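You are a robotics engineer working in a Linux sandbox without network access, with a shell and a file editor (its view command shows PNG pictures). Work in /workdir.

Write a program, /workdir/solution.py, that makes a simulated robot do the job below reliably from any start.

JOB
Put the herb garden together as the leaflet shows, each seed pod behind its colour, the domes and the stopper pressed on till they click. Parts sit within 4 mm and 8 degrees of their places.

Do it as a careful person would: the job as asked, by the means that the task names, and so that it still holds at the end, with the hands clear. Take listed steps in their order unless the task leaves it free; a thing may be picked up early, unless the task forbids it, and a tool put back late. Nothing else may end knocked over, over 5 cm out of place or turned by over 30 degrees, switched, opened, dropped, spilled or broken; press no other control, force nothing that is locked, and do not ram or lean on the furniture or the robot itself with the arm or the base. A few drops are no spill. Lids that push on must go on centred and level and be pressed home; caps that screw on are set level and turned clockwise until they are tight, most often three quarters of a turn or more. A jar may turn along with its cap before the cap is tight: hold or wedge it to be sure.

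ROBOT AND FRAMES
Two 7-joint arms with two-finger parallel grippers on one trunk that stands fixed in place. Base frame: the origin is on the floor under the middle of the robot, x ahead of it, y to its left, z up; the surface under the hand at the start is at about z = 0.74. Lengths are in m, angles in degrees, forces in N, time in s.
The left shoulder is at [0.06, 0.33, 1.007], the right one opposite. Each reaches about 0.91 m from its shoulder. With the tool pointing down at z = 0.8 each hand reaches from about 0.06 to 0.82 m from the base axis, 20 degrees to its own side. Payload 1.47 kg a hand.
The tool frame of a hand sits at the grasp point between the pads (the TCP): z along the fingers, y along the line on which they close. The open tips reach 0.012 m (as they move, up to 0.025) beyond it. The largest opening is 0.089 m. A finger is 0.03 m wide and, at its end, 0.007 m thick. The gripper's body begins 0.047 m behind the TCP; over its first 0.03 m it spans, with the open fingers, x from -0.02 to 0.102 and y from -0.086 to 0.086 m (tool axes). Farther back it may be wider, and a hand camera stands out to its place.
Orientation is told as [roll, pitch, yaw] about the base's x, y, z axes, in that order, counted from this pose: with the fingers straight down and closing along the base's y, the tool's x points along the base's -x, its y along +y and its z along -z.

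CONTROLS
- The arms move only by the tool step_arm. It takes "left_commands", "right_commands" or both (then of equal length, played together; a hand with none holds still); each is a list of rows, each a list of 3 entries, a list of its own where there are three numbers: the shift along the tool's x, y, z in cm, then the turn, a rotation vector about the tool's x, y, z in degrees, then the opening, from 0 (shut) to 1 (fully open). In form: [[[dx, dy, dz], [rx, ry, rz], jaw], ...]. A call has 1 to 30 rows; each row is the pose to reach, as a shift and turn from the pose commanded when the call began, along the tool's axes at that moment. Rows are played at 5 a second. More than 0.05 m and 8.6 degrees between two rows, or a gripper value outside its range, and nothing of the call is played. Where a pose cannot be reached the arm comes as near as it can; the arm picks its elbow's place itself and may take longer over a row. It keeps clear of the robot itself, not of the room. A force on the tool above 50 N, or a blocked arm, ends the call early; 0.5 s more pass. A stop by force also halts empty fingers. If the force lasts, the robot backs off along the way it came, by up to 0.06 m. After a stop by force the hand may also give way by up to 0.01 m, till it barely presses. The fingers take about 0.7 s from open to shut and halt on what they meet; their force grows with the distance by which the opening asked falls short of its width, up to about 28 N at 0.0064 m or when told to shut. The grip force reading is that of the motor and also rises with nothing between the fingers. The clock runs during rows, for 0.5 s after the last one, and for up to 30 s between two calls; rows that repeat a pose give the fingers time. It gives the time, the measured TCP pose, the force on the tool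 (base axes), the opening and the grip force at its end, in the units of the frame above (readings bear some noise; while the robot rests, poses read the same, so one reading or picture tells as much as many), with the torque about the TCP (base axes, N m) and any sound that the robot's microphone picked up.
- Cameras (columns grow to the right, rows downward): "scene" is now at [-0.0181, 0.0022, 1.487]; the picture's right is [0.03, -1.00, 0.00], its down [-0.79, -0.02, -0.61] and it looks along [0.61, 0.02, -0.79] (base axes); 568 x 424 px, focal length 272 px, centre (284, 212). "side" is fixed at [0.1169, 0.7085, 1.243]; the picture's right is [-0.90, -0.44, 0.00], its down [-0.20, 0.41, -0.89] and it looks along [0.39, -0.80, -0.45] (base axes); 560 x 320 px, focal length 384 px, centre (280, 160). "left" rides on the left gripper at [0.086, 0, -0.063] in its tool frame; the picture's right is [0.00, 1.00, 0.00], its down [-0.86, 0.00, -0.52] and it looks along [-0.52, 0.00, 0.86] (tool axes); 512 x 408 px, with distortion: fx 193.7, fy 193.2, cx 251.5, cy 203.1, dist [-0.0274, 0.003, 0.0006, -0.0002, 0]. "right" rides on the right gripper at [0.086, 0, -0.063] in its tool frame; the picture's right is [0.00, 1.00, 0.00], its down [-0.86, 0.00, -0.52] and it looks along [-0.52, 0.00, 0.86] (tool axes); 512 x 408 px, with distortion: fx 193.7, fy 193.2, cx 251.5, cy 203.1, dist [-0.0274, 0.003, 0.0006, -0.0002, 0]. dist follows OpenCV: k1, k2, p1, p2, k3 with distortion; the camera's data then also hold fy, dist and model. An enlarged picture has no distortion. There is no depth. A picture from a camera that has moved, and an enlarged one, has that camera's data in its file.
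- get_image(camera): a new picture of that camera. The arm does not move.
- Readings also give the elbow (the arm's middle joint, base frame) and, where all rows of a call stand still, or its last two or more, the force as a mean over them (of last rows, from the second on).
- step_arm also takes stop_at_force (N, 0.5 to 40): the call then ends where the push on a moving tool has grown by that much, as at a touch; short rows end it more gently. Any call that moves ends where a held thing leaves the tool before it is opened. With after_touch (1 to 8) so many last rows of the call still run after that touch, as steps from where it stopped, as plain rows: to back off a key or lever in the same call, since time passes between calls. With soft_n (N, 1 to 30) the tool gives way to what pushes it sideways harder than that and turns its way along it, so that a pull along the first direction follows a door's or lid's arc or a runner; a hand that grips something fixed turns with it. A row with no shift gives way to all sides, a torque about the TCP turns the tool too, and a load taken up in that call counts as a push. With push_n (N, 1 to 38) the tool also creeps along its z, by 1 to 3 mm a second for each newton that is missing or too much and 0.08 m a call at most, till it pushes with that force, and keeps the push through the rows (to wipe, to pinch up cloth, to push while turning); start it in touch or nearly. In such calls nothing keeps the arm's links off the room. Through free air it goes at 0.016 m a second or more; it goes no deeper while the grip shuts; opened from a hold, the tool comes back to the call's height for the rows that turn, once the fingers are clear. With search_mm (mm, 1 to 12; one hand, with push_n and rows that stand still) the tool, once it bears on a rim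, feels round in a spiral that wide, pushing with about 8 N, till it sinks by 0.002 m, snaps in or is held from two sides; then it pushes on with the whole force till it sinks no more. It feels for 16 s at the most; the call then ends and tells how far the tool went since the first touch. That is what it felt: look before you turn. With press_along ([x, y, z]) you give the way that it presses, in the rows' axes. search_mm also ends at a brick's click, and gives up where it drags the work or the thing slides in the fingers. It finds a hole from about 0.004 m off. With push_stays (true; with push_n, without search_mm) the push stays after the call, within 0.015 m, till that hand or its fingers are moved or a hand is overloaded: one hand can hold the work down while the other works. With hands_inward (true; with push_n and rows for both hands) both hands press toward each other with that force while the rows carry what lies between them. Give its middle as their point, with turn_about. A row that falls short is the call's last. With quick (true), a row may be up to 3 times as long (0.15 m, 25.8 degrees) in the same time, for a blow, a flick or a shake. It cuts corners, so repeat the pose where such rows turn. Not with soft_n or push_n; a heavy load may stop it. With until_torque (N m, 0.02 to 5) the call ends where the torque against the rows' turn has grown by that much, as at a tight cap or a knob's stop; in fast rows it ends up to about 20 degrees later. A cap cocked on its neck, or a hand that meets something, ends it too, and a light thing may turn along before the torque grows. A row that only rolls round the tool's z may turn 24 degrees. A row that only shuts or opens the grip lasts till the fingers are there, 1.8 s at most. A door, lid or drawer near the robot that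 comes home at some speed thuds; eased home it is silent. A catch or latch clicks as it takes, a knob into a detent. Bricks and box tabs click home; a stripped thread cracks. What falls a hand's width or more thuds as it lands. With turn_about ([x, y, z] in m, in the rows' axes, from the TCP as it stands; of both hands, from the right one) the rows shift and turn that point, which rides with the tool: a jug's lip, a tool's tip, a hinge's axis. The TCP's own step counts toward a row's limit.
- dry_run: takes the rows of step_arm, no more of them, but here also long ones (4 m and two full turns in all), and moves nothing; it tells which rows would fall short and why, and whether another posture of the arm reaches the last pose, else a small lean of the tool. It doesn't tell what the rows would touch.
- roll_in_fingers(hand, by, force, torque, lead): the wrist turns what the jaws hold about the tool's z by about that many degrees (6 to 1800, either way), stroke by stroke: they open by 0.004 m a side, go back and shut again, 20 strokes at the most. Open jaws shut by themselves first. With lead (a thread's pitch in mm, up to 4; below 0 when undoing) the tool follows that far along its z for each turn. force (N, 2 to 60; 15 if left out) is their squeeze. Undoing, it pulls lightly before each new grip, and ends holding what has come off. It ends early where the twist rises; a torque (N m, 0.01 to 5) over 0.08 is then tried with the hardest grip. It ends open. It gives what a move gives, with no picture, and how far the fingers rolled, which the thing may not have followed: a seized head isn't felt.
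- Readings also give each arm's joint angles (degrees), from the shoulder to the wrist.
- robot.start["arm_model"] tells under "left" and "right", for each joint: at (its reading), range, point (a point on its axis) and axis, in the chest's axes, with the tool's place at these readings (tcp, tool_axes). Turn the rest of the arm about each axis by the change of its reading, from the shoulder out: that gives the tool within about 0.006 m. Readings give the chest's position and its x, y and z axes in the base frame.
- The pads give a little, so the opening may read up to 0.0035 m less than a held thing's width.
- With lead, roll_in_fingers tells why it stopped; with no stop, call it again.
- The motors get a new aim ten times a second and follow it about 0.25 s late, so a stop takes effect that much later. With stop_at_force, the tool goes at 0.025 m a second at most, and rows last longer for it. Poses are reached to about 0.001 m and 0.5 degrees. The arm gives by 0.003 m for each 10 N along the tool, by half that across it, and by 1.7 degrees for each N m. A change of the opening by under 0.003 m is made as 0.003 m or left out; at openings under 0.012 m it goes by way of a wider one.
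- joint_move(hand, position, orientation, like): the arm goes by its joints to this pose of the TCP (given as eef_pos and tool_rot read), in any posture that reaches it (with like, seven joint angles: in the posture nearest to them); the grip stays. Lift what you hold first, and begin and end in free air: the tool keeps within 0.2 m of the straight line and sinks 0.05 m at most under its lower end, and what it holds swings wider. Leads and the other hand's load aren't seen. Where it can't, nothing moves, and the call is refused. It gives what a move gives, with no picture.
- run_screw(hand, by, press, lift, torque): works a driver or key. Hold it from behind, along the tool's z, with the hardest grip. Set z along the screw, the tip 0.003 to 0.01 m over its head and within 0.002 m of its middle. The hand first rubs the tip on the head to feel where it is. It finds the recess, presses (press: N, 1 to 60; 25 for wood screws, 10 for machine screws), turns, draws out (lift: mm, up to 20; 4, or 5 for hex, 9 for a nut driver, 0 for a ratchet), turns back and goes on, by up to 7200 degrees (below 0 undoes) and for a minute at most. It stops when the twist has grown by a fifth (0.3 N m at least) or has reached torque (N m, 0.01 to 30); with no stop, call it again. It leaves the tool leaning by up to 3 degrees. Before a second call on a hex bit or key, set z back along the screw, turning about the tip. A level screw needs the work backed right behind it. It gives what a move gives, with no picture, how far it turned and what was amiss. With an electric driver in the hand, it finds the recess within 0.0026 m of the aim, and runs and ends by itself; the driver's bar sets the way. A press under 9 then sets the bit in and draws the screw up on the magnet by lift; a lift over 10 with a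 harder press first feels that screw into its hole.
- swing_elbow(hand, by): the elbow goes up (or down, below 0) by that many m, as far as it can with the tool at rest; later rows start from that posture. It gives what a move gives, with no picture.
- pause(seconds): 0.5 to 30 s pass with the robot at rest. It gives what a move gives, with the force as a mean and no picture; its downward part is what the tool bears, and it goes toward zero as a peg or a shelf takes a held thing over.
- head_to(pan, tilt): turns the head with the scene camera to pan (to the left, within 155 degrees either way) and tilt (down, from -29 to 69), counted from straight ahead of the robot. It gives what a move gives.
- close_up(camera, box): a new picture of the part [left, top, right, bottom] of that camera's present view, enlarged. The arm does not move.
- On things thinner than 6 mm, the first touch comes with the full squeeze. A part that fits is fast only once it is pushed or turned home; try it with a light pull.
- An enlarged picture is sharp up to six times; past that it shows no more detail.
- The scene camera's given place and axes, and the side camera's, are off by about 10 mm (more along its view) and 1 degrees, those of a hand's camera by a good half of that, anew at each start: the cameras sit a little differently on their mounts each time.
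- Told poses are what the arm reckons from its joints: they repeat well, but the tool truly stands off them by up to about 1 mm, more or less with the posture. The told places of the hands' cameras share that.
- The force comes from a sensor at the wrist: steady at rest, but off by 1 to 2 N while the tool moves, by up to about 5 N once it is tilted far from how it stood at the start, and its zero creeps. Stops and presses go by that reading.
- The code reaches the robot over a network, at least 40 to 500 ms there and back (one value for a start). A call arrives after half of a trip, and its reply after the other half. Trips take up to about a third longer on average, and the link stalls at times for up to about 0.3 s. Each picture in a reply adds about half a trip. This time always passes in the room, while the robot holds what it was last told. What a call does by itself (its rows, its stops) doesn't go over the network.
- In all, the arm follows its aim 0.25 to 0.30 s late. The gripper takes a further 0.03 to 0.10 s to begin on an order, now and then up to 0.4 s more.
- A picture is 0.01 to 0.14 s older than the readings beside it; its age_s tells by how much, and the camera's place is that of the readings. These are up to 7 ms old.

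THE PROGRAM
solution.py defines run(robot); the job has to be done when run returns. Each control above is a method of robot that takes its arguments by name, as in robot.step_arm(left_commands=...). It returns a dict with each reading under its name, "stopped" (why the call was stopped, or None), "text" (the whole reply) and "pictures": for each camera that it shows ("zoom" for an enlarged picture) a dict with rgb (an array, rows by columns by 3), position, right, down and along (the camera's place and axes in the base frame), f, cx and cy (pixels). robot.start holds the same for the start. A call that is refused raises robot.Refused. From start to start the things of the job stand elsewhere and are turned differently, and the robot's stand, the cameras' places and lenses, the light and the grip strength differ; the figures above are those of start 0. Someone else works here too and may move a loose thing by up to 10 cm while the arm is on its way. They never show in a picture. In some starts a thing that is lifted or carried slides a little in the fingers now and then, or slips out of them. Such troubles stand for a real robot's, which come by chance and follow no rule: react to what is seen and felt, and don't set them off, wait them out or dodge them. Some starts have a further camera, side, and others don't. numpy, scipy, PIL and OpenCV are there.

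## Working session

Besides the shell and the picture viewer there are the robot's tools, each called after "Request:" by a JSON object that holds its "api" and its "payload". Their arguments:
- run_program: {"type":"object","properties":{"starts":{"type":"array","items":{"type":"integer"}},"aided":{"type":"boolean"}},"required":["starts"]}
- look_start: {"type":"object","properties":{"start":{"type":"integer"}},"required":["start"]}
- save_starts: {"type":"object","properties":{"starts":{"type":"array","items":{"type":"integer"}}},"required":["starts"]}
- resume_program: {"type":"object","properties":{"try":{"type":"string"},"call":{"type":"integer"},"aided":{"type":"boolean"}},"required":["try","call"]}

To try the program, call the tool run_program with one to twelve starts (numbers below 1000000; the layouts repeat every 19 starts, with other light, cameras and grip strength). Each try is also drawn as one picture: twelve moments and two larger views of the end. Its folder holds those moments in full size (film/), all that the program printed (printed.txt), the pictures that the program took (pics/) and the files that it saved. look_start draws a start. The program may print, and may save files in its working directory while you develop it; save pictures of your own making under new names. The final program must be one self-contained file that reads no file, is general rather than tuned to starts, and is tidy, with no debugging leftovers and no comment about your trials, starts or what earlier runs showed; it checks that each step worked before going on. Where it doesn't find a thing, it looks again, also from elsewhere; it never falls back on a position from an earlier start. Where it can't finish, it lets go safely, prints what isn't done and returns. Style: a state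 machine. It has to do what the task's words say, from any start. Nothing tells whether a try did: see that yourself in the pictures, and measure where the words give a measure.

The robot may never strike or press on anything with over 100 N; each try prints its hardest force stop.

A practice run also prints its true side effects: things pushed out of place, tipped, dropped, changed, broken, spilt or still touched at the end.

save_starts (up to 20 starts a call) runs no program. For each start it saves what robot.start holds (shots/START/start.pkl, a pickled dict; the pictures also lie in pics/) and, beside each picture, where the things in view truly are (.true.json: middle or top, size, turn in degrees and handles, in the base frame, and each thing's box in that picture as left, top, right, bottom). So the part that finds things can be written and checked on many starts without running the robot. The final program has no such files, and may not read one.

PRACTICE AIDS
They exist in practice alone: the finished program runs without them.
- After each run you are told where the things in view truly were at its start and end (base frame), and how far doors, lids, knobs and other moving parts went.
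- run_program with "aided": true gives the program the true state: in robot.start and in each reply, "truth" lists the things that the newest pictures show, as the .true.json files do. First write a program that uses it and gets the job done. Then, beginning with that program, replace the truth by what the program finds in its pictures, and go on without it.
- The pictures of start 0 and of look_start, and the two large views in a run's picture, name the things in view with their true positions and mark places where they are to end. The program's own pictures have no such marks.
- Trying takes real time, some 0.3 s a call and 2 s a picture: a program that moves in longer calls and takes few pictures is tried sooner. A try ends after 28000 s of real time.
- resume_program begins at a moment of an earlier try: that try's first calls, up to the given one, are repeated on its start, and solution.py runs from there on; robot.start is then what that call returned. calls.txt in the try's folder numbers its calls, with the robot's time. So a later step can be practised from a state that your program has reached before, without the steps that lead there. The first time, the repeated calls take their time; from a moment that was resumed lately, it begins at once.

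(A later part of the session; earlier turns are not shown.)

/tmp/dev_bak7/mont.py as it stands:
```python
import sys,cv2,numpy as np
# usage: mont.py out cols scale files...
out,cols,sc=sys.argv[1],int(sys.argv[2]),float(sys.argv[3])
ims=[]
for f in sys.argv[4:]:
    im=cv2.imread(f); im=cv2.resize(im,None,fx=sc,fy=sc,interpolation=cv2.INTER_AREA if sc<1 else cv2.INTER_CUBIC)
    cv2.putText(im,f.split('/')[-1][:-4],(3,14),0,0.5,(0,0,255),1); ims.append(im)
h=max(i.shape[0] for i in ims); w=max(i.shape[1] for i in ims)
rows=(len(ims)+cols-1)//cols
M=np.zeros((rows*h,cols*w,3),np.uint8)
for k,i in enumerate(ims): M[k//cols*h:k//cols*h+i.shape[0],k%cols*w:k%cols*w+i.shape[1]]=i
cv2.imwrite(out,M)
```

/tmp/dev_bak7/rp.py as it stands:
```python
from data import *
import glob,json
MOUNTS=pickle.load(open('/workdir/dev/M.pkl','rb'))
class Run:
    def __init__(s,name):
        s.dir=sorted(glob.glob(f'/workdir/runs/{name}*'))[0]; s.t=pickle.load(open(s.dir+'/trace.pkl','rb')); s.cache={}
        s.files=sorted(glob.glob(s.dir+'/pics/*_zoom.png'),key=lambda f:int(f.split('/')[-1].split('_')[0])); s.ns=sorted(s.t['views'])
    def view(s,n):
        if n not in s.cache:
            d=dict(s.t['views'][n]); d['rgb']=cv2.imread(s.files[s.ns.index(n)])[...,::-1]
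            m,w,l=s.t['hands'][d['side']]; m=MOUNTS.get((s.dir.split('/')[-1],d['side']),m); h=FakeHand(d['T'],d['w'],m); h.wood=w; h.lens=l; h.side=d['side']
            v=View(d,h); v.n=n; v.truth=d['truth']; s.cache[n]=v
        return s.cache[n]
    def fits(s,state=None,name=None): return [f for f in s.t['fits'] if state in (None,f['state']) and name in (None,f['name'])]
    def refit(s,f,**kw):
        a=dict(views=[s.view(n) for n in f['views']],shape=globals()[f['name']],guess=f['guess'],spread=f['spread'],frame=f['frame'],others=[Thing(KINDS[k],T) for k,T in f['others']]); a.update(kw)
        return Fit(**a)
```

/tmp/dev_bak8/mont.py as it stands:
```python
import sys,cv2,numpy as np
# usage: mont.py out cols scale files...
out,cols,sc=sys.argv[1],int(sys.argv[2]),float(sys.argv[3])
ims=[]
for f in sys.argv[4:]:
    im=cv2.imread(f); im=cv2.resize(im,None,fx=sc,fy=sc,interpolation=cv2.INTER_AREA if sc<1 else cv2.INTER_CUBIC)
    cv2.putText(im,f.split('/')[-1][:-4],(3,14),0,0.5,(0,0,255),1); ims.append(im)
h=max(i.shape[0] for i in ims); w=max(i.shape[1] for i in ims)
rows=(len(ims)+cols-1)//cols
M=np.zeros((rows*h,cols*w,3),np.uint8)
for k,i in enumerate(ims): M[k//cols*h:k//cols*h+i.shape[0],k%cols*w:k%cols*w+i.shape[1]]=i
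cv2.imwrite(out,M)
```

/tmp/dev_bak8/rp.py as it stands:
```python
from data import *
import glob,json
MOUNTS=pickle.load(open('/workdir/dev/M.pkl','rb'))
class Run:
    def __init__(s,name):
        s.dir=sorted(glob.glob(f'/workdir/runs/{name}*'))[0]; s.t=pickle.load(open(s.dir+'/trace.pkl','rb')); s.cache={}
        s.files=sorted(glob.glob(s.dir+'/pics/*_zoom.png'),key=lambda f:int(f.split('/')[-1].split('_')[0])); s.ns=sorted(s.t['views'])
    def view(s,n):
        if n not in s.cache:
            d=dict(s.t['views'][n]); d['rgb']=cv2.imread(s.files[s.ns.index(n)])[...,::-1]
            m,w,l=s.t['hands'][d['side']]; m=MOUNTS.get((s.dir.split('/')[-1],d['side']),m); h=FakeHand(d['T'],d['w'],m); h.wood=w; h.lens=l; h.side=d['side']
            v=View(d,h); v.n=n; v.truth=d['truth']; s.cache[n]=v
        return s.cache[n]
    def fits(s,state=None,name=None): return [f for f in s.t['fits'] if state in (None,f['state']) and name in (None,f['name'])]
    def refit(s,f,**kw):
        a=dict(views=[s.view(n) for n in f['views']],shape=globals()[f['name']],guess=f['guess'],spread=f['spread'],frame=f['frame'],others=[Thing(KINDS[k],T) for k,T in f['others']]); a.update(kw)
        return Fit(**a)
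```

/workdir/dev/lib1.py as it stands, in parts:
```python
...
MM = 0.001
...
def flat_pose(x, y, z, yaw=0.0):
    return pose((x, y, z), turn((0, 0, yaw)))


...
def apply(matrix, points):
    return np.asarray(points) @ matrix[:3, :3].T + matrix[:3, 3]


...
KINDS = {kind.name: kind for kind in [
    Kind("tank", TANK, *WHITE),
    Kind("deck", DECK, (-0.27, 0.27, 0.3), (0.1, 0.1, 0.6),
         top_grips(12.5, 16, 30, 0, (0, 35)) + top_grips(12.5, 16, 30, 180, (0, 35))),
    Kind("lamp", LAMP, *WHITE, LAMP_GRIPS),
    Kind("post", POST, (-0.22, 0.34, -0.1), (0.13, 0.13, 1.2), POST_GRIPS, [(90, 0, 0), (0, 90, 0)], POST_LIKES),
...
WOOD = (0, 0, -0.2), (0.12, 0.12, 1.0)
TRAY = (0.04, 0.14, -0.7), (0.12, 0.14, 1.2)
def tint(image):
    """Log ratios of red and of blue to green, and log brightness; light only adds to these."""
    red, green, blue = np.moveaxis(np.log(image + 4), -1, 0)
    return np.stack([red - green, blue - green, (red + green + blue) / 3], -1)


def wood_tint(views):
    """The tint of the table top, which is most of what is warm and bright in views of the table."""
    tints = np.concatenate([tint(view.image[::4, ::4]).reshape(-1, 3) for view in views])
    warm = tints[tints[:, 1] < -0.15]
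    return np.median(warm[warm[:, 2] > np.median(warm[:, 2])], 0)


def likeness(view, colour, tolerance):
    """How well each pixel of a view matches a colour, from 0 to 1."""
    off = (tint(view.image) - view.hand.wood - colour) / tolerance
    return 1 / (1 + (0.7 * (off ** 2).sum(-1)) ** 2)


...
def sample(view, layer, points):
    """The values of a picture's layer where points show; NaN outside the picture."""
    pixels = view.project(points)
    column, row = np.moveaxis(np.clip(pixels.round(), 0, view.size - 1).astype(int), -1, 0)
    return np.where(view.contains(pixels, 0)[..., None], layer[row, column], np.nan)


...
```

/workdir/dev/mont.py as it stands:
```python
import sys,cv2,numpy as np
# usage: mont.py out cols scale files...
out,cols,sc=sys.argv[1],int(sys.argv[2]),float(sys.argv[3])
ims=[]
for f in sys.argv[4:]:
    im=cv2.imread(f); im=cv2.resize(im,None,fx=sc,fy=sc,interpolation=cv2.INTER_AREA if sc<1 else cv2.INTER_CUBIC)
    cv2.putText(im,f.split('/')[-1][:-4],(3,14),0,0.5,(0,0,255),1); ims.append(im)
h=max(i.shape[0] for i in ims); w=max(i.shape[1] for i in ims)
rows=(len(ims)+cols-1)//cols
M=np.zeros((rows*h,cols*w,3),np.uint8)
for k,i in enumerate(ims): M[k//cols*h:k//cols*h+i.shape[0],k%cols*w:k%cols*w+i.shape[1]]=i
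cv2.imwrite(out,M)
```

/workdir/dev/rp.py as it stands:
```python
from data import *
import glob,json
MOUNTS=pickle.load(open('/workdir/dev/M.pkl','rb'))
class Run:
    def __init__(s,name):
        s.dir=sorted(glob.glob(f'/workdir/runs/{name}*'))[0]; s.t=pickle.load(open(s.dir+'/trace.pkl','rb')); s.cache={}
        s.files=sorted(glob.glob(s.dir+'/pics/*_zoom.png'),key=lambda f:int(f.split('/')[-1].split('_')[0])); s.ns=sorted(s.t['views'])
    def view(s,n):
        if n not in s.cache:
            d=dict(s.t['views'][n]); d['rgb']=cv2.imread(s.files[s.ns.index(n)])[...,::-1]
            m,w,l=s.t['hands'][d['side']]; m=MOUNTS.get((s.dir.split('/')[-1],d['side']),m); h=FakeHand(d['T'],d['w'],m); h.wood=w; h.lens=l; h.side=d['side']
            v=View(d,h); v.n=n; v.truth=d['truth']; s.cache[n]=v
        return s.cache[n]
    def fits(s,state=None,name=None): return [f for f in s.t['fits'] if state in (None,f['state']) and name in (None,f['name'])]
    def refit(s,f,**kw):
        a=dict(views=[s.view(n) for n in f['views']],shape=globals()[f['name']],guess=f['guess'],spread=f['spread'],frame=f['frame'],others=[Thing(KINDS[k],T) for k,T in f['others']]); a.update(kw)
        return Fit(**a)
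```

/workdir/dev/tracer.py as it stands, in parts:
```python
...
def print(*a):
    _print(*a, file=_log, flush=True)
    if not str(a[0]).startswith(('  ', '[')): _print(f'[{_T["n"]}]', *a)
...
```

Request:
{"api": "run_program", "payload": {"starts": [61,78,79,81,74,82,83,85], "aided": true}}

```text
start 61: the program ran to its end; ended at 1225 s after 632 calls; force stops 0; side effects: none; picture: runs/038_start61/film.png
truly, at the start (base frame, m): herb garden tank middle [0.55, 0.078, 0.775], turned -3.0 degrees; filter cartridge middle [0.667, 0.444, 0.77], turned -89.0 degrees; grow deck middle [0.558, 0.308, 0.76], turned 1.0 degrees; net basket middle [0.44, 0.439, 0.766], turned -89.0 degrees; basil seed pod middle [0.434, -0.293, 0.772], turned -90.0 degrees; net basket middle [0.516, 0.441, 0.766], turned -89.0 degrees; chive seed pod middle [0.433, -0.168, 0.772], turned -90.0 degrees; net basket middle [0.592, 0.442, 0.766], turned -89.0 degrees; thyme seed pod middle [0.433, -0.23, 0.772], turned -90.0 degrees; lamp post middle [0.556, -0.374, 0.752], turned -90.0 degrees; grow lamp middle [0.586, -0.282, 0.761], turned -180.0 degrees; sprouting dome middle [0.677, -0.163, 0.761], turned -90.0 degrees; sprouting dome middle [0.6, -0.163, 0.761], turned -90.0 degrees; sprouting dome middle [0.521, -0.153, 0.761], turned 39.0 degrees; filler stopper middle [0.504, -0.32, 0.755], turned -90.0 degrees; brown parts tray middle [0.556, -0.262, 0.747], turned -90.0 degrees
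truly, at the end (base frame, m): herb garden tank middle [0.55, 0.078, 0.775], turned -3.0 degrees; filter cartridge middle [0.661, 0.169, 0.756], turned -141.0 degrees; grow deck middle [0.558, 0.308, 0.76], turned 1.0 degrees; net basket middle [0.44, 0.439, 0.766], turned -89.0 degrees; basil seed pod middle [0.434, -0.293, 0.772], turned -90.0 degrees; net basket middle [0.516, 0.441, 0.766], turned -89.0 degrees; chive seed pod middle [0.433, -0.168, 0.772], turned -90.0 degrees; net basket middle [0.592, 0.442, 0.766], turned -89.0 degrees; thyme seed pod middle [0.433, -0.23, 0.772], turned -90.0 degrees; lamp post middle [0.556, -0.374, 0.752], turned -90.0 degrees; grow lamp middle [0.586, -0.282, 0.761], turned -180.0 degrees; sprouting dome middle [0.677, -0.163, 0.761], turned -90.0 degrees; sprouting dome middle [0.6, -0.163, 0.761], turned -90.0 degrees; sprouting dome middle [0.521, -0.153, 0.761], turned 39.0 degrees; filler stopper middle [0.504, -0.32, 0.755], turned -90.0 degrees; brown parts tray middle [0.557, 0.363, 0.747], turned -89.0 degrees
[0] plan {'deck': [0.6790522596156012], 'filter': [0.36902001424496716]}
[73] call 73 step_arm heard thud stopped None
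[73] DROPPED filter at [0.63 0.27 0.92]
[74] filter: the part slipped out of the fingers
[148] filter: no hand can take the part to its place
[174] filter: no hand can take the part to its place
[212] filter: no hand can take the part to its place
[250] filter: no hand can take the part to its place
[288] filter: no hand can take the part to its place
[326] filter: no hand can take the part to its place
[364] filter: no hand can take the part to its place
[402] filter: no hand can take the part to its place
[440] filter: no hand can take the part to its place
[478] filter: no hand can take the part to its place
[516] filter: no hand can take the part to its place
[554] filter: no hand can take the part to its place
[592] filter: no hand can take the part to its place
[630] filter: no hand can take the part to its place
[630] Not done: filter, deck, basil basket, chive basket, thyme basket, basil pod, chive pod, thyme pod, basil dome, chive dome, thyme dome, stopper, post, lamp

start 78: the program ran to its end; ended at 864 s after 533 calls; force stops 0; side effects: none; picture: runs/038_start78/film.png
truly, at the start (base frame, m): herb garden tank middle [0.529, 0.104, 0.775], turned 166.0 degrees; filter cartridge middle [0.633, 0.459, 0.77], turned -94.0 degrees; grow deck middle [0.512, 0.334, 0.76], turned -4.0 degrees; net basket middle [0.406, 0.475, 0.766], turned -94.0 degrees; basil seed pod middle [0.409, -0.255, 0.772], turned -90.0 degrees; net basket middle [0.482, 0.469, 0.766], turned -94.0 degrees; chive seed pod middle [0.41, -0.13, 0.772], turned -90.0 degrees; net basket middle [0.558, 0.464, 0.766], turned -94.0 degrees; thyme seed pod middle [0.41, -0.192, 0.772], turned -90.0 degrees; lamp post middle [0.531, -0.337, 0.752], turned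 -90.0 degrees; grow lamp middle [0.561, -0.246, 0.761], turned 180.0 degrees; sprouting dome middle [0.654, -0.127, 0.761], turned -90.0 degrees; sprouting dome middle [0.577, -0.127, 0.761], turned -90.0 degrees; sprouting dome middle [0.499, -0.138, 0.761], turned -22.0 degrees; filler stopper middle [0.479, -0.283, 0.755], turned -90.0 degrees; brown parts tray middle [0.531, -0.225, 0.747], turned -90.0 degrees
truly, at the end (base frame, m): herb garden tank middle [0.538, 0.101, 0.775], turned 165.0 degrees; filter cartridge middle [0.573, 0.083, 0.773], turned -168.0 degrees; grow deck middle [0.542, 0.114, 0.818], turned 165.0 degrees; net basket middle [0.471, 0.142, 0.804], turned -140.0 degrees; basil seed pod middle [0.615, 0.104, 0.814], turned -44.0 degrees; net basket middle [0.543, 0.123, 0.804], turned -170.0 degrees; chive seed pod middle [0.543, 0.122, 0.814], turned -97.0 degrees; net basket middle [0.616, 0.104, 0.804], turned -107.0 degrees; thyme seed pod middle [0.471, 0.142, 0.814], turned -60.0 degrees; lamp post middle [0.524, 0.044, 0.865], turned 165.0 degrees; grow lamp middle [0.536, 0.089, 0.948], turned 165.0 degrees; sprouting dome middle [0.471, 0.142, 0.834], turned -59.0 degrees; sprouting dome middle [0.543, 0.123, 0.834], turned -104.0 degrees; sprouting dome middle [0.616, 0.104, 0.834], turned -3.0 degrees; filler stopper middle [0.425, 0.112, 0.817], turned -120.0 degrees; brown parts tray middle [0.515, 0.389, 0.747], turned -94.0 degrees
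[0] plan {'lamp': [0.4105407402473647], 'chive pod': [0.9609056579433526]}
[232] DROPPED chive pod at [0.54 0.14 0.94]
[233] chive pod: the part slipped out of the fingers
[311] basil dome: the part is not where it was
[441] refused joint_move it found no way there; nothing moved
[475] call 475 step_arm heard thud stopped None
[475] DROPPED lamp at [ 0.57 -0.13  1.03]
[476] lamp: the part slipped out of the fingers
[530] The herb garden is put together.

start 79: the program ran to its end; ended at 2002 s after 919 calls; force stops 0; side effects: none; picture: runs/038_start79/film.png
truly, at the start (base frame, m): herb garden tank middle [0.513, 0.099, 0.775], turned 178.0 degrees; filter cartridge middle [0.653, 0.459, 0.77], turned -92.0 degrees; grow deck middle [0.536, 0.331, 0.76], turned -2.0 degrees; net basket middle [0.426, 0.468, 0.766], turned -92.0 degrees; basil seed pod middle [0.418, -0.25, 0.772], turned -82.0 degrees; net basket middle [0.502, 0.465, 0.766], turned -92.0 degrees; chive seed pod middle [0.4, -0.126, 0.772], turned -82.0 degrees; net basket middle [0.578, 0.462, 0.766], turned -92.0 degrees; thyme seed pod middle [0.409, -0.188, 0.772], turned -82.0 degrees; lamp post middle [0.551, -0.313, 0.752], turned -82.0 degrees; grow lamp middle [0.567, -0.219, 0.761], turned -172.0 degrees; sprouting dome middle [0.641, -0.088, 0.761], turned -82.0 degrees; sprouting dome middle [0.565, -0.099, 0.761], turned -82.0 degrees; sprouting dome middle [0.461, -0.107, 0.761], turned -167.0 degrees; filler stopper middle [0.491, -0.268, 0.755], turned -82.0 degrees; brown parts tray middle [0.538, 0.386, 0.747], turned -92.0 degrees
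truly, at the end (base frame, m): herb garden tank middle [0.512, 0.097, 0.775], turned 178.0 degrees; filter cartridge middle [0.55, 0.087, 0.773], turned -96.0 degrees; grow deck middle [0.473, 0.253, 0.793], turned -155.0 degrees; net basket middle [0.426, 0.468, 0.766], turned -92.0 degrees; basil seed pod middle [0.418, -0.25, 0.772], turned -82.0 degrees; net basket middle [0.502, 0.465, 0.766], turned -92.0 degrees; chive seed pod middle [0.4, -0.126, 0.772], turned -82.0 degrees; net basket middle [0.578, 0.462, 0.766], turned -92.0 degrees; thyme seed pod middle [0.409, -0.188, 0.772], turned -82.0 degrees; lamp post middle [0.551, -0.313, 0.752], turned -82.0 degrees; grow lamp middle [0.567, -0.219, 0.761], turned -172.0 degrees; sprouting dome middle [0.641, -0.088, 0.761], turned -82.0 degrees; sprouting dome middle [0.565, -0.099, 0.761], turned -82.0 degrees; sprouting dome middle [0.461, -0.107, 0.761], turned -167.0 degrees; filler stopper middle [0.491, -0.268, 0.755], turned -82.0 degrees; brown parts tray middle [0.538, 0.386, 0.747], turned -92.0 degrees
[0] plan {'deck': [0.7758089495187614], 'chive dome': [0.8397433152156749]}
[103] DROPPED deck at [0.5  0.15 0.9 ]
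[104] deck: the part slipped out of the fingers
[137] deck: no hand can take the part to its place
[165] deck: no hand can take the part to its place
[191] deck: no hand can take the part to its place
[250] deck: no hand can take the part to its place
[311] deck: no hand can take the part to its place
[372] deck: no hand can take the part to its place
[433] deck: no hand can take the part to its place
[494] deck: no hand can take the part to its place
[555] deck: no hand can take the part to its place
[615] deck: no hand can take the part to its place
[675] deck: no hand can take the part to its place
[736] deck: no hand can take the part to its place
[797] deck: no hand can take the part to its place
[857] deck: no hand can take the part to its place
[917] deck: no hand can take the part to its place
[917] Not done: deck, basil basket, chive basket, thyme basket, basil pod, chive pod, thyme pod, basil dome, chive dome, thyme dome, stopper, post, lamp

start 81: the program ran to its end; ended at 991 s after 619 calls; force stops 0; side effects: none; picture: runs/038_start81/film.png
truly, at the start (base frame, m): herb garden tank middle [0.534, 0.027, 0.775], turned -38.0 degrees; filter cartridge middle [0.636, 0.426, 0.77], turned -89.0 degrees; grow deck middle [0.526, 0.291, 0.76], turned 1.0 degrees; net basket middle [0.409, 0.423, 0.766], turned -89.0 degrees; basil seed pod middle [0.41, -0.305, 0.772], turned -90.0 degrees; net basket middle [0.485, 0.424, 0.766], turned -89.0 degrees; chive seed pod middle [0.41, -0.18, 0.772], turned -90.0 degrees; net basket middle [0.561, 0.425, 0.766], turned -89.0 degrees; thyme seed pod middle [0.41, -0.242, 0.772], turned -90.0 degrees; lamp post middle [0.532, -0.387, 0.752], turned -90.0 degrees; grow lamp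 middle [0.562, -0.296, 0.761], turned -180.0 degrees; sprouting dome middle [0.654, -0.177, 0.761], turned -90.0 degrees; sprouting dome middle [0.58, -0.168, 0.761], turned -54.0 degrees; sprouting dome middle [0.487, -0.177, 0.761], turned -90.0 degrees; filler stopper middle [0.48, -0.333, 0.755], turned -90.0 degrees; brown parts tray middle [0.532, -0.275, 0.747], turned -90.0 degrees
truly, at the end (base frame, m): herb garden tank middle [0.541, 0.029, 0.775], turned -38.0 degrees; filter cartridge middle [0.517, 0.059, 0.773], turned 148.0 degrees; grow deck middle [0.533, 0.018, 0.818], turned -38.0 degrees; net basket middle [0.526, 0.01, 0.804], turned -144.0 degrees; basil seed pod middle [0.466, 0.057, 0.814], turned -53.0 degrees; net basket middle [0.467, 0.057, 0.804], turned -129.0 degrees; chive seed pod middle [0.526, 0.011, 0.814], turned -114.0 degrees; net basket middle [0.585, -0.036, 0.804], turned -42.0 degrees; thyme seed pod middle [0.584, -0.035, 0.814], turned -69.0 degrees; lamp post middle [0.577, 0.076, 0.865], turned 142.0 degrees; grow lamp middle [0.549, 0.039, 0.948], turned -38.0 degrees; sprouting dome middle [0.526, 0.01, 0.834], turned -68.0 degrees; sprouting dome middle [0.585, -0.036, 0.834], turned -47.0 degrees; sprouting dome middle [0.467, 0.057, 0.834], turned -68.0 degrees; filler stopper middle [0.64, -0.026, 0.817], turned -8.0 degrees; brown parts tray middle [0.525, 0.346, 0.747], turned -89.0 degrees
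[0] plan {'lamp': [0.07964412699168164], 'chive basket': [0.6277167829069895]}
[170] call 170 step_arm heard thud stopped None
[170] DROPPED chive basket at [0.57 0.14 0.92]
[171] chive basket: the part slipped out of the fingers
[270] thyme basket: no hand can take the part to its place
[560] call 560 step_arm heard thud, thud stopped None
[560] DROPPED lamp at [ 0.58 -0.29  0.99]
[561] lamp: the part slipped out of the fingers
[617] The herb garden is put together.

start 74: the program ran to its end; ended at 1727 s after 880 calls; force stops 0; side effects: none; picture: runs/038_start74/film.png
truly, at the start (base frame, m): herb garden tank middle [0.528, 0.089, 0.775], turned 2.0 degrees; filter cartridge middle [0.643, 0.46, 0.77], turned -91.0 degrees; grow deck middle [0.529, 0.33, 0.76], turned -1.0 degrees; net basket middle [0.416, 0.465, 0.766], turned -91.0 degrees; basil seed pod middle [0.41, -0.255, 0.772], turned -90.0 degrees; net basket middle [0.492, 0.463, 0.766], turned -91.0 degrees; chive seed pod middle [0.41, -0.13, 0.772], turned -90.0 degrees; net basket middle [0.568, 0.462, 0.766], turned -91.0 degrees; thyme seed pod middle [0.41, -0.192, 0.772], turned -90.0 degrees; lamp post middle [0.532, -0.337, 0.752], turned -90.0 degrees; grow lamp middle [0.562, -0.246, 0.761], turned 180.0 degrees; sprouting dome middle [0.654, -0.127, 0.761], turned -90.0 degrees; sprouting dome middle [0.587, -0.114, 0.761], turned -148.0 degrees; sprouting dome middle [0.487, -0.127, 0.761], turned -90.0 degrees; filler stopper middle [0.48, -0.283, 0.755], turned -90.0 degrees; brown parts tray middle [0.53, 0.385, 0.747], turned -91.0 degrees
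truly, at the end (base frame, m): herb garden tank middle [0.532, 0.093, 0.775], turned 3.0 degrees; filter cartridge middle [0.495, 0.099, 0.774], turned 7.0 degrees; grow deck middle [0.532, 0.08, 0.818], turned 3.0 degrees; net basket middle [0.608, 0.074, 0.804], turned -131.0 degrees; basil seed pod middle [0.458, 0.065, 0.814], turned -59.0 degrees; net basket middle [0.458, 0.066, 0.804], turned -177.0 degrees; chive seed pod middle [0.533, 0.071, 0.814], turned -62.0 degrees; net basket middle [0.533, 0.071, 0.804], turned -130.0 degrees; thyme seed pod middle [0.607, 0.075, 0.814], turned -57.0 degrees; lamp post middle [0.529, 0.152, 0.865], turned -177.0 degrees; grow lamp middle [0.532, 0.105, 0.948], turned 3.0 degrees; sprouting dome middle [0.608, 0.074, 0.834], turned -102.0 degrees; sprouting dome middle [0.533, 0.071, 0.834], turned -69.0 degrees; sprouting dome middle [0.458, 0.066, 0.834], turned -73.0 degrees; filler stopper middle [0.642, 0.117, 0.817], turned -133.0 degrees; brown parts tray middle [0.53, 0.385, 0.747], turned -91.0 degrees
[0] plan {'lamp': [0.8882669772476003], 'filter': [0.8921925860803126]}
[72] DROPPED filter at [0.5  0.11 0.92]
[73] filter: the part slipped out of the fingers
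[198] filter: the part rests another way than it seemed
[209] filter: no hand can take the part to its place
[425] refused joint_move it found no way there; nothing moved
[817] call 817 step_arm heard thud stopped None
[817] DROPPED lamp at [0.55 0.12 1.03]
[818] lamp: the part slipped out of the fingers
[877] The herb garden is put together.

start 82: the program ran to its end; ended at 495 s after 257 calls; force stops 0; side effects: none; picture: runs/038_start82/film.png
truly, at the start (base frame, m): herb garden tank middle [0.546, -0.108, 0.775], turned -12.0 degrees; filter cartridge middle [0.634, 0.275, 0.77], turned -90.0 degrees; grow deck middle [0.521, 0.143, 0.76], turned 0.0 degrees; net basket middle [0.407, 0.276, 0.766], turned -90.0 degrees; basil seed pod middle [0.387, -0.413, 0.772], turned -88.0 degrees; net basket middle [0.483, 0.276, 0.766], turned -90.0 degrees; chive seed pod middle [0.383, -0.288, 0.772], turned -88.0 degrees; net basket middle [0.559, 0.275, 0.766], turned -90.0 degrees; thyme seed pod middle [0.385, -0.35, 0.772], turned -88.0 degrees; lamp post middle [0.511, -0.492, 0.752], turned -88.0 degrees; grow lamp middle [0.538, -0.4, 0.761], turned -178.0 degrees; sprouting dome middle [0.627, -0.278, 0.761], turned -88.0 degrees; sprouting dome middle [0.55, -0.28, 0.761], turned -88.0 degrees; sprouting dome middle [0.46, -0.283, 0.761], turned -88.0 degrees; filler stopper middle [0.458, -0.439, 0.755], turned -88.0 degrees; brown parts tray middle [0.508, -0.38, 0.747], turned -88.0 degrees
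truly, at the end (base frame, m): herb garden tank middle [0.546, -0.108, 0.775], turned -12.0 degrees; filter cartridge middle [0.634, 0.275, 0.77], turned -90.0 degrees; grow deck middle [0.521, 0.143, 0.76], turned 0.0 degrees; net basket middle [0.407, 0.276, 0.766], turned -90.0 degrees; basil seed pod middle [0.387, -0.413, 0.772], turned -88.0 degrees; net basket middle [0.483, 0.276, 0.766], turned -90.0 degrees; chive seed pod middle [0.383, -0.288, 0.772], turned -88.0 degrees; net basket middle [0.559, 0.275, 0.766], turned -90.0 degrees; thyme seed pod middle [0.385, -0.35, 0.772], turned -88.0 degrees; lamp post middle [0.511, -0.492, 0.752], turned -88.0 degrees; grow lamp middle [0.538, -0.4, 0.761], turned -178.0 degrees; sprouting dome middle [0.627, -0.278, 0.761], turned -88.0 degrees; sprouting dome middle [0.55, -0.28, 0.761], turned -88.0 degrees; sprouting dome middle [0.46, -0.283, 0.761], turned -88.0 degrees; filler stopper middle [0.458, -0.439, 0.755], turned -88.0 degrees; brown parts tray middle [0.508, -0.38, 0.747], turned -88.0 degrees
[0] plan {'deck': [0.505303425142871], 'stopper': [0.7531285215050049]}
[8] start: the left camera shows neither the deck nor the lamp
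[14] start: the left camera shows neither the deck nor the lamp
[26] start: the left camera shows neither the deck nor the lamp
[38] start: the left camera shows neither the deck nor the lamp
[57] start: the left camera shows neither the deck nor the lamp
[75] start: the left camera shows neither the deck nor the lamp
[93] start: the left camera shows neither the deck nor the lamp
[111] start: the left camera shows neither the deck nor the lamp
[129] start: the left camera shows neither the deck nor the lamp
[147] start: the left camera shows neither the deck nor the lamp
[165] start: the left camera shows neither the deck nor the lamp
[183] start: the left camera shows neither the deck nor the lamp
[201] start: the left camera shows neither the deck nor the lamp
[219] start: the left camera shows neither the deck nor the lamp
[237] start: the left camera shows neither the deck nor the lamp
[255] start: the left camera shows neither the deck nor the lamp
[255] Not done: filter, deck, basil basket, chive basket, thyme basket, basil pod, chive pod, thyme pod, basil dome, chive dome, thyme dome, stopper, post, lamp

start 83: the program ran to its end; ended at 1345 s after 605 calls; force stops 0; side effects: none; picture: runs/038_start83/film.png
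truly, at the start (base frame, m): herb garden tank middle [0.593, 0.018, 0.775], turned 178.0 degrees; filter cartridge middle [0.686, 0.397, 0.77], turned -96.0 degrees; grow deck middle [0.562, 0.276, 0.76], turned -6.0 degrees; net basket middle [0.461, 0.42, 0.766], turned -96.0 degrees; basil seed pod middle [0.441, -0.308, 0.772], turned -90.0 degrees; net basket middle [0.536, 0.412, 0.766], turned -96.0 degrees; chive seed pod middle [0.441, -0.183, 0.772], turned -90.0 degrees; net basket middle [0.612, 0.404, 0.766], turned -96.0 degrees; thyme seed pod middle [0.441, -0.245, 0.772], turned -90.0 degrees; lamp post middle [0.564, -0.389, 0.752], turned -90.0 degrees; grow lamp middle [0.593, -0.298, 0.761], turned -180.0 degrees; sprouting dome middle [0.685, -0.178, 0.761], turned -90.0 degrees; sprouting dome middle [0.608, -0.179, 0.761], turned -90.0 degrees; sprouting dome middle [0.518, -0.179, 0.761], turned -90.0 degrees; filler stopper middle [0.512, -0.335, 0.755], turned -90.0 degrees; brown parts tray middle [0.563, -0.277, 0.747], turned -90.0 degrees
truly, at the end (base frame, m): herb garden tank middle [0.6, 0.016, 0.775], turned 178.0 degrees; filter cartridge middle [0.637, 0.005, 0.773], turned -127.0 degrees; grow deck middle [0.599, 0.029, 0.818], turned 178.0 degrees; net basket middle [0.524, 0.041, 0.804], turned -168.0 degrees; basil seed pod middle [0.675, 0.036, 0.814], turned -47.0 degrees; net basket middle [0.6, 0.038, 0.804], turned -140.0 degrees; chive seed pod middle [0.599, 0.037, 0.814], turned -78.0 degrees; net basket middle [0.674, 0.036, 0.804], turned -129.0 degrees; thyme seed pod middle [0.524, 0.042, 0.814], turned -63.0 degrees; lamp post middle [0.598, -0.043, 0.865], turned 178.0 degrees; grow lamp middle [0.6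, 0.003, 0.948], turned 178.0 degrees; sprouting dome middle [0.6, 0.038, 0.834], turned -62.0 degrees; sprouting dome middle [0.524, 0.041, 0.834], turned -62.0 degrees; sprouting dome middle [0.674, 0.036, 0.834], turned -53.0 degrees; filler stopper middle [0.486, 0.002, 0.817], turned -122.0 degrees; brown parts tray middle [0.567, 0.331, 0.747], turned -96.0 degrees
[0] plan {'lamp': [0.3144260571089082], 'chive basket': [0.5550802917424678]}
[166] call 166 step_arm heard thud stopped None
[166] DROPPED chive basket at [0.59 0.21 0.94]
[167] chive basket: the part slipped out of the fingers
[247] chive basket: the part is not where it was
[492] refused joint_move it found no way there; nothing moved
[492] refused joint_move it found no way there; nothing moved
[523] call 523 step_arm heard thud stopped None
[523] DROPPED lamp at [ 0.62 -0.23  1.02]
[524] lamp: the part slipped out of the fingers
[566] call 566 step_arm heard None stopped stopped in row 2 (right hand): the held thing left the tool; the commanded pose is now the measured one
[566] lamp: the part slipped out of the fingers
[601] The herb garden is put together.

start 85: the program ran to its end; ended at 1315 s after 765 calls; force stops 0; side effects: none; picture: runs/038_start85/film.png
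truly, at the start (base frame, m): herb garden tank middle [0.549, 0.069, 0.775], turned -16.0 degrees; filter cartridge middle [0.702, 0.443, 0.77], turned -90.0 degrees; grow deck middle [0.589, 0.311, 0.76], turned 0.0 degrees; net basket middle [0.475, 0.445, 0.766], turned -90.0 degrees; basil seed pod middle [0.467, -0.292, 0.772], turned -89.0 degrees; net basket middle [0.551, 0.444, 0.766], turned -90.0 degrees; chive seed pod middle [0.464, -0.167, 0.772], turned -89.0 degrees; net basket middle [0.627, 0.444, 0.766], turned -90.0 degrees; thyme seed pod middle [0.465, -0.229, 0.772], turned -89.0 degrees; lamp post middle [0.59, -0.372, 0.752], turned -89.0 degrees; grow lamp middle [0.618, -0.28, 0.761], turned -179.0 degrees; sprouting dome middle [0.708, -0.16, 0.761], turned -89.0 degrees; sprouting dome middle [0.631, -0.161, 0.761], turned -89.0 degrees; sprouting dome middle [0.558, -0.163, 0.761], turned -72.0 degrees; filler stopper middle [0.537, -0.319, 0.755], turned -89.0 degrees; brown parts tray middle [0.588, -0.26, 0.747], turned -89.0 degrees
truly, at the end (base frame, m): herb garden tank middle [0.555, 0.07, 0.775], turned -16.0 degrees; filter cartridge middle [0.522, 0.088, 0.773], turned -106.0 degrees; grow deck middle [0.55, 0.057, 0.818], turned -16.0 degrees; net basket middle [0.475, 0.068, 0.804], turned -121.0 degrees; basil seed pod middle [0.474, 0.068, 0.814], turned -28.0 degrees; net basket middle [0.548, 0.048, 0.804], turned -166.0 degrees; chive seed pod middle [0.548, 0.048, 0.814], turned -91.0 degrees; net basket middle [0.619, 0.026, 0.804], turned -111.0 degrees; thyme seed pod middle [0.619, 0.027, 0.814], turned -61.0 degrees; lamp post middle [0.571, 0.126, 0.865], turned -16.0 degrees; grow lamp middle [0.558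, 0.081, 0.948], turned -16.0 degrees; sprouting dome middle [0.619, 0.026, 0.834], turned -75.0 degrees; sprouting dome middle [0.548, 0.048, 0.834], turned -75.0 degrees; sprouting dome middle [0.475, 0.068, 0.834], turned -43.0 degrees; filler stopper middle [0.667, 0.056, 0.817], turned 154.0 degrees; brown parts tray middle [0.589, 0.366, 0.747], turned -90.0 degrees
[0] plan {'post': [0.49977591800385435], 'stopper': [0.7374698978700214]}
[352] call 352 step_arm heard thud stopped None
[352] DROPPED stopper at [ 0.67 -0.03  0.94]
[353] stopper: the part slipped out of the fingers
[389] stopper: the part is not where it was
[403] stopper: no hand can take the part to its place
[458] stopper: the part does not go in
[458] stopper: the place is out of reach with this hold
[508] stopper: the part is not where it was
[554] stopper: the part is not where it was
[590] refused joint_move it found no way there; nothing moved
[668] refused joint_move it found no way there; nothing moved
[668] refused joint_move it found no way there; nothing moved
[672] call 672 step_arm heard thud stopped None
[672] DROPPED post at [ 0.68 -0.21  1.04]
[673] post: the part slipped out of the fingers
[760] The herb garden is put together.
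```

```bash
cd /workdir/dev; python3 - <<'E'
from rp import *
import os
np.set_printoptions(precision=2,suppress=True,linewidth=200)
R=Run('038_start82'); print(R.ns[:8], R.t['hands']['left'][1])
V=[R.view(n) for n in R.ns[:2]]
w=wood_tint(V); print('wood',w)
for v in V: v.hand.wood=w
tr={t['name']:t for v in V for t in v.truth}
d=tr['grow deck']; T=flat_pose(*d['centre'][:2],0.744,d['yaw'])
for v in V:
    pts=apply(T,MM*np.array([(x,y,13) for x in (-110,-40,40,80) for y in (15,50,-30)]))
    print(np.nanmedian(sample(v,tint(v.image)-w,pts),0), np.nanmedian(sample(v,v.image,pts),0))
ims=[]
for v in V:
    cv2.imwrite(f'/tmp/v{v.n}.png',np.clip(v.image,0,255).astype('u1')[...,::-1]); ims.append(f'/tmp/v{v.n}.png')
    cv2.imwrite(f'/tmp/l{v.n}.png',(255*np.dstack([likeness(v,KINDS['deck'].colour,KINDS['deck'].tolerance),likeness(v,*WOOD),likeness(v,*TRAY)])).astype('u1')); ims.append(f'/tmp/l{v.n}.png')
os.system('python3 mont.py /tmp/m.png 4 0.72 '+' '.join(ims))
E
```

```text
[5, 8, 11, 14, 17, 20, 23, 26] [ 0.23 -0.42  4.86]
wood [ 0.22 -0.4   4.89]
[-0.2   0.18  0.27] [184.98 182.22 144.94]
[-0.2   0.15  0.07] [152.15 149.56 116.28]
```

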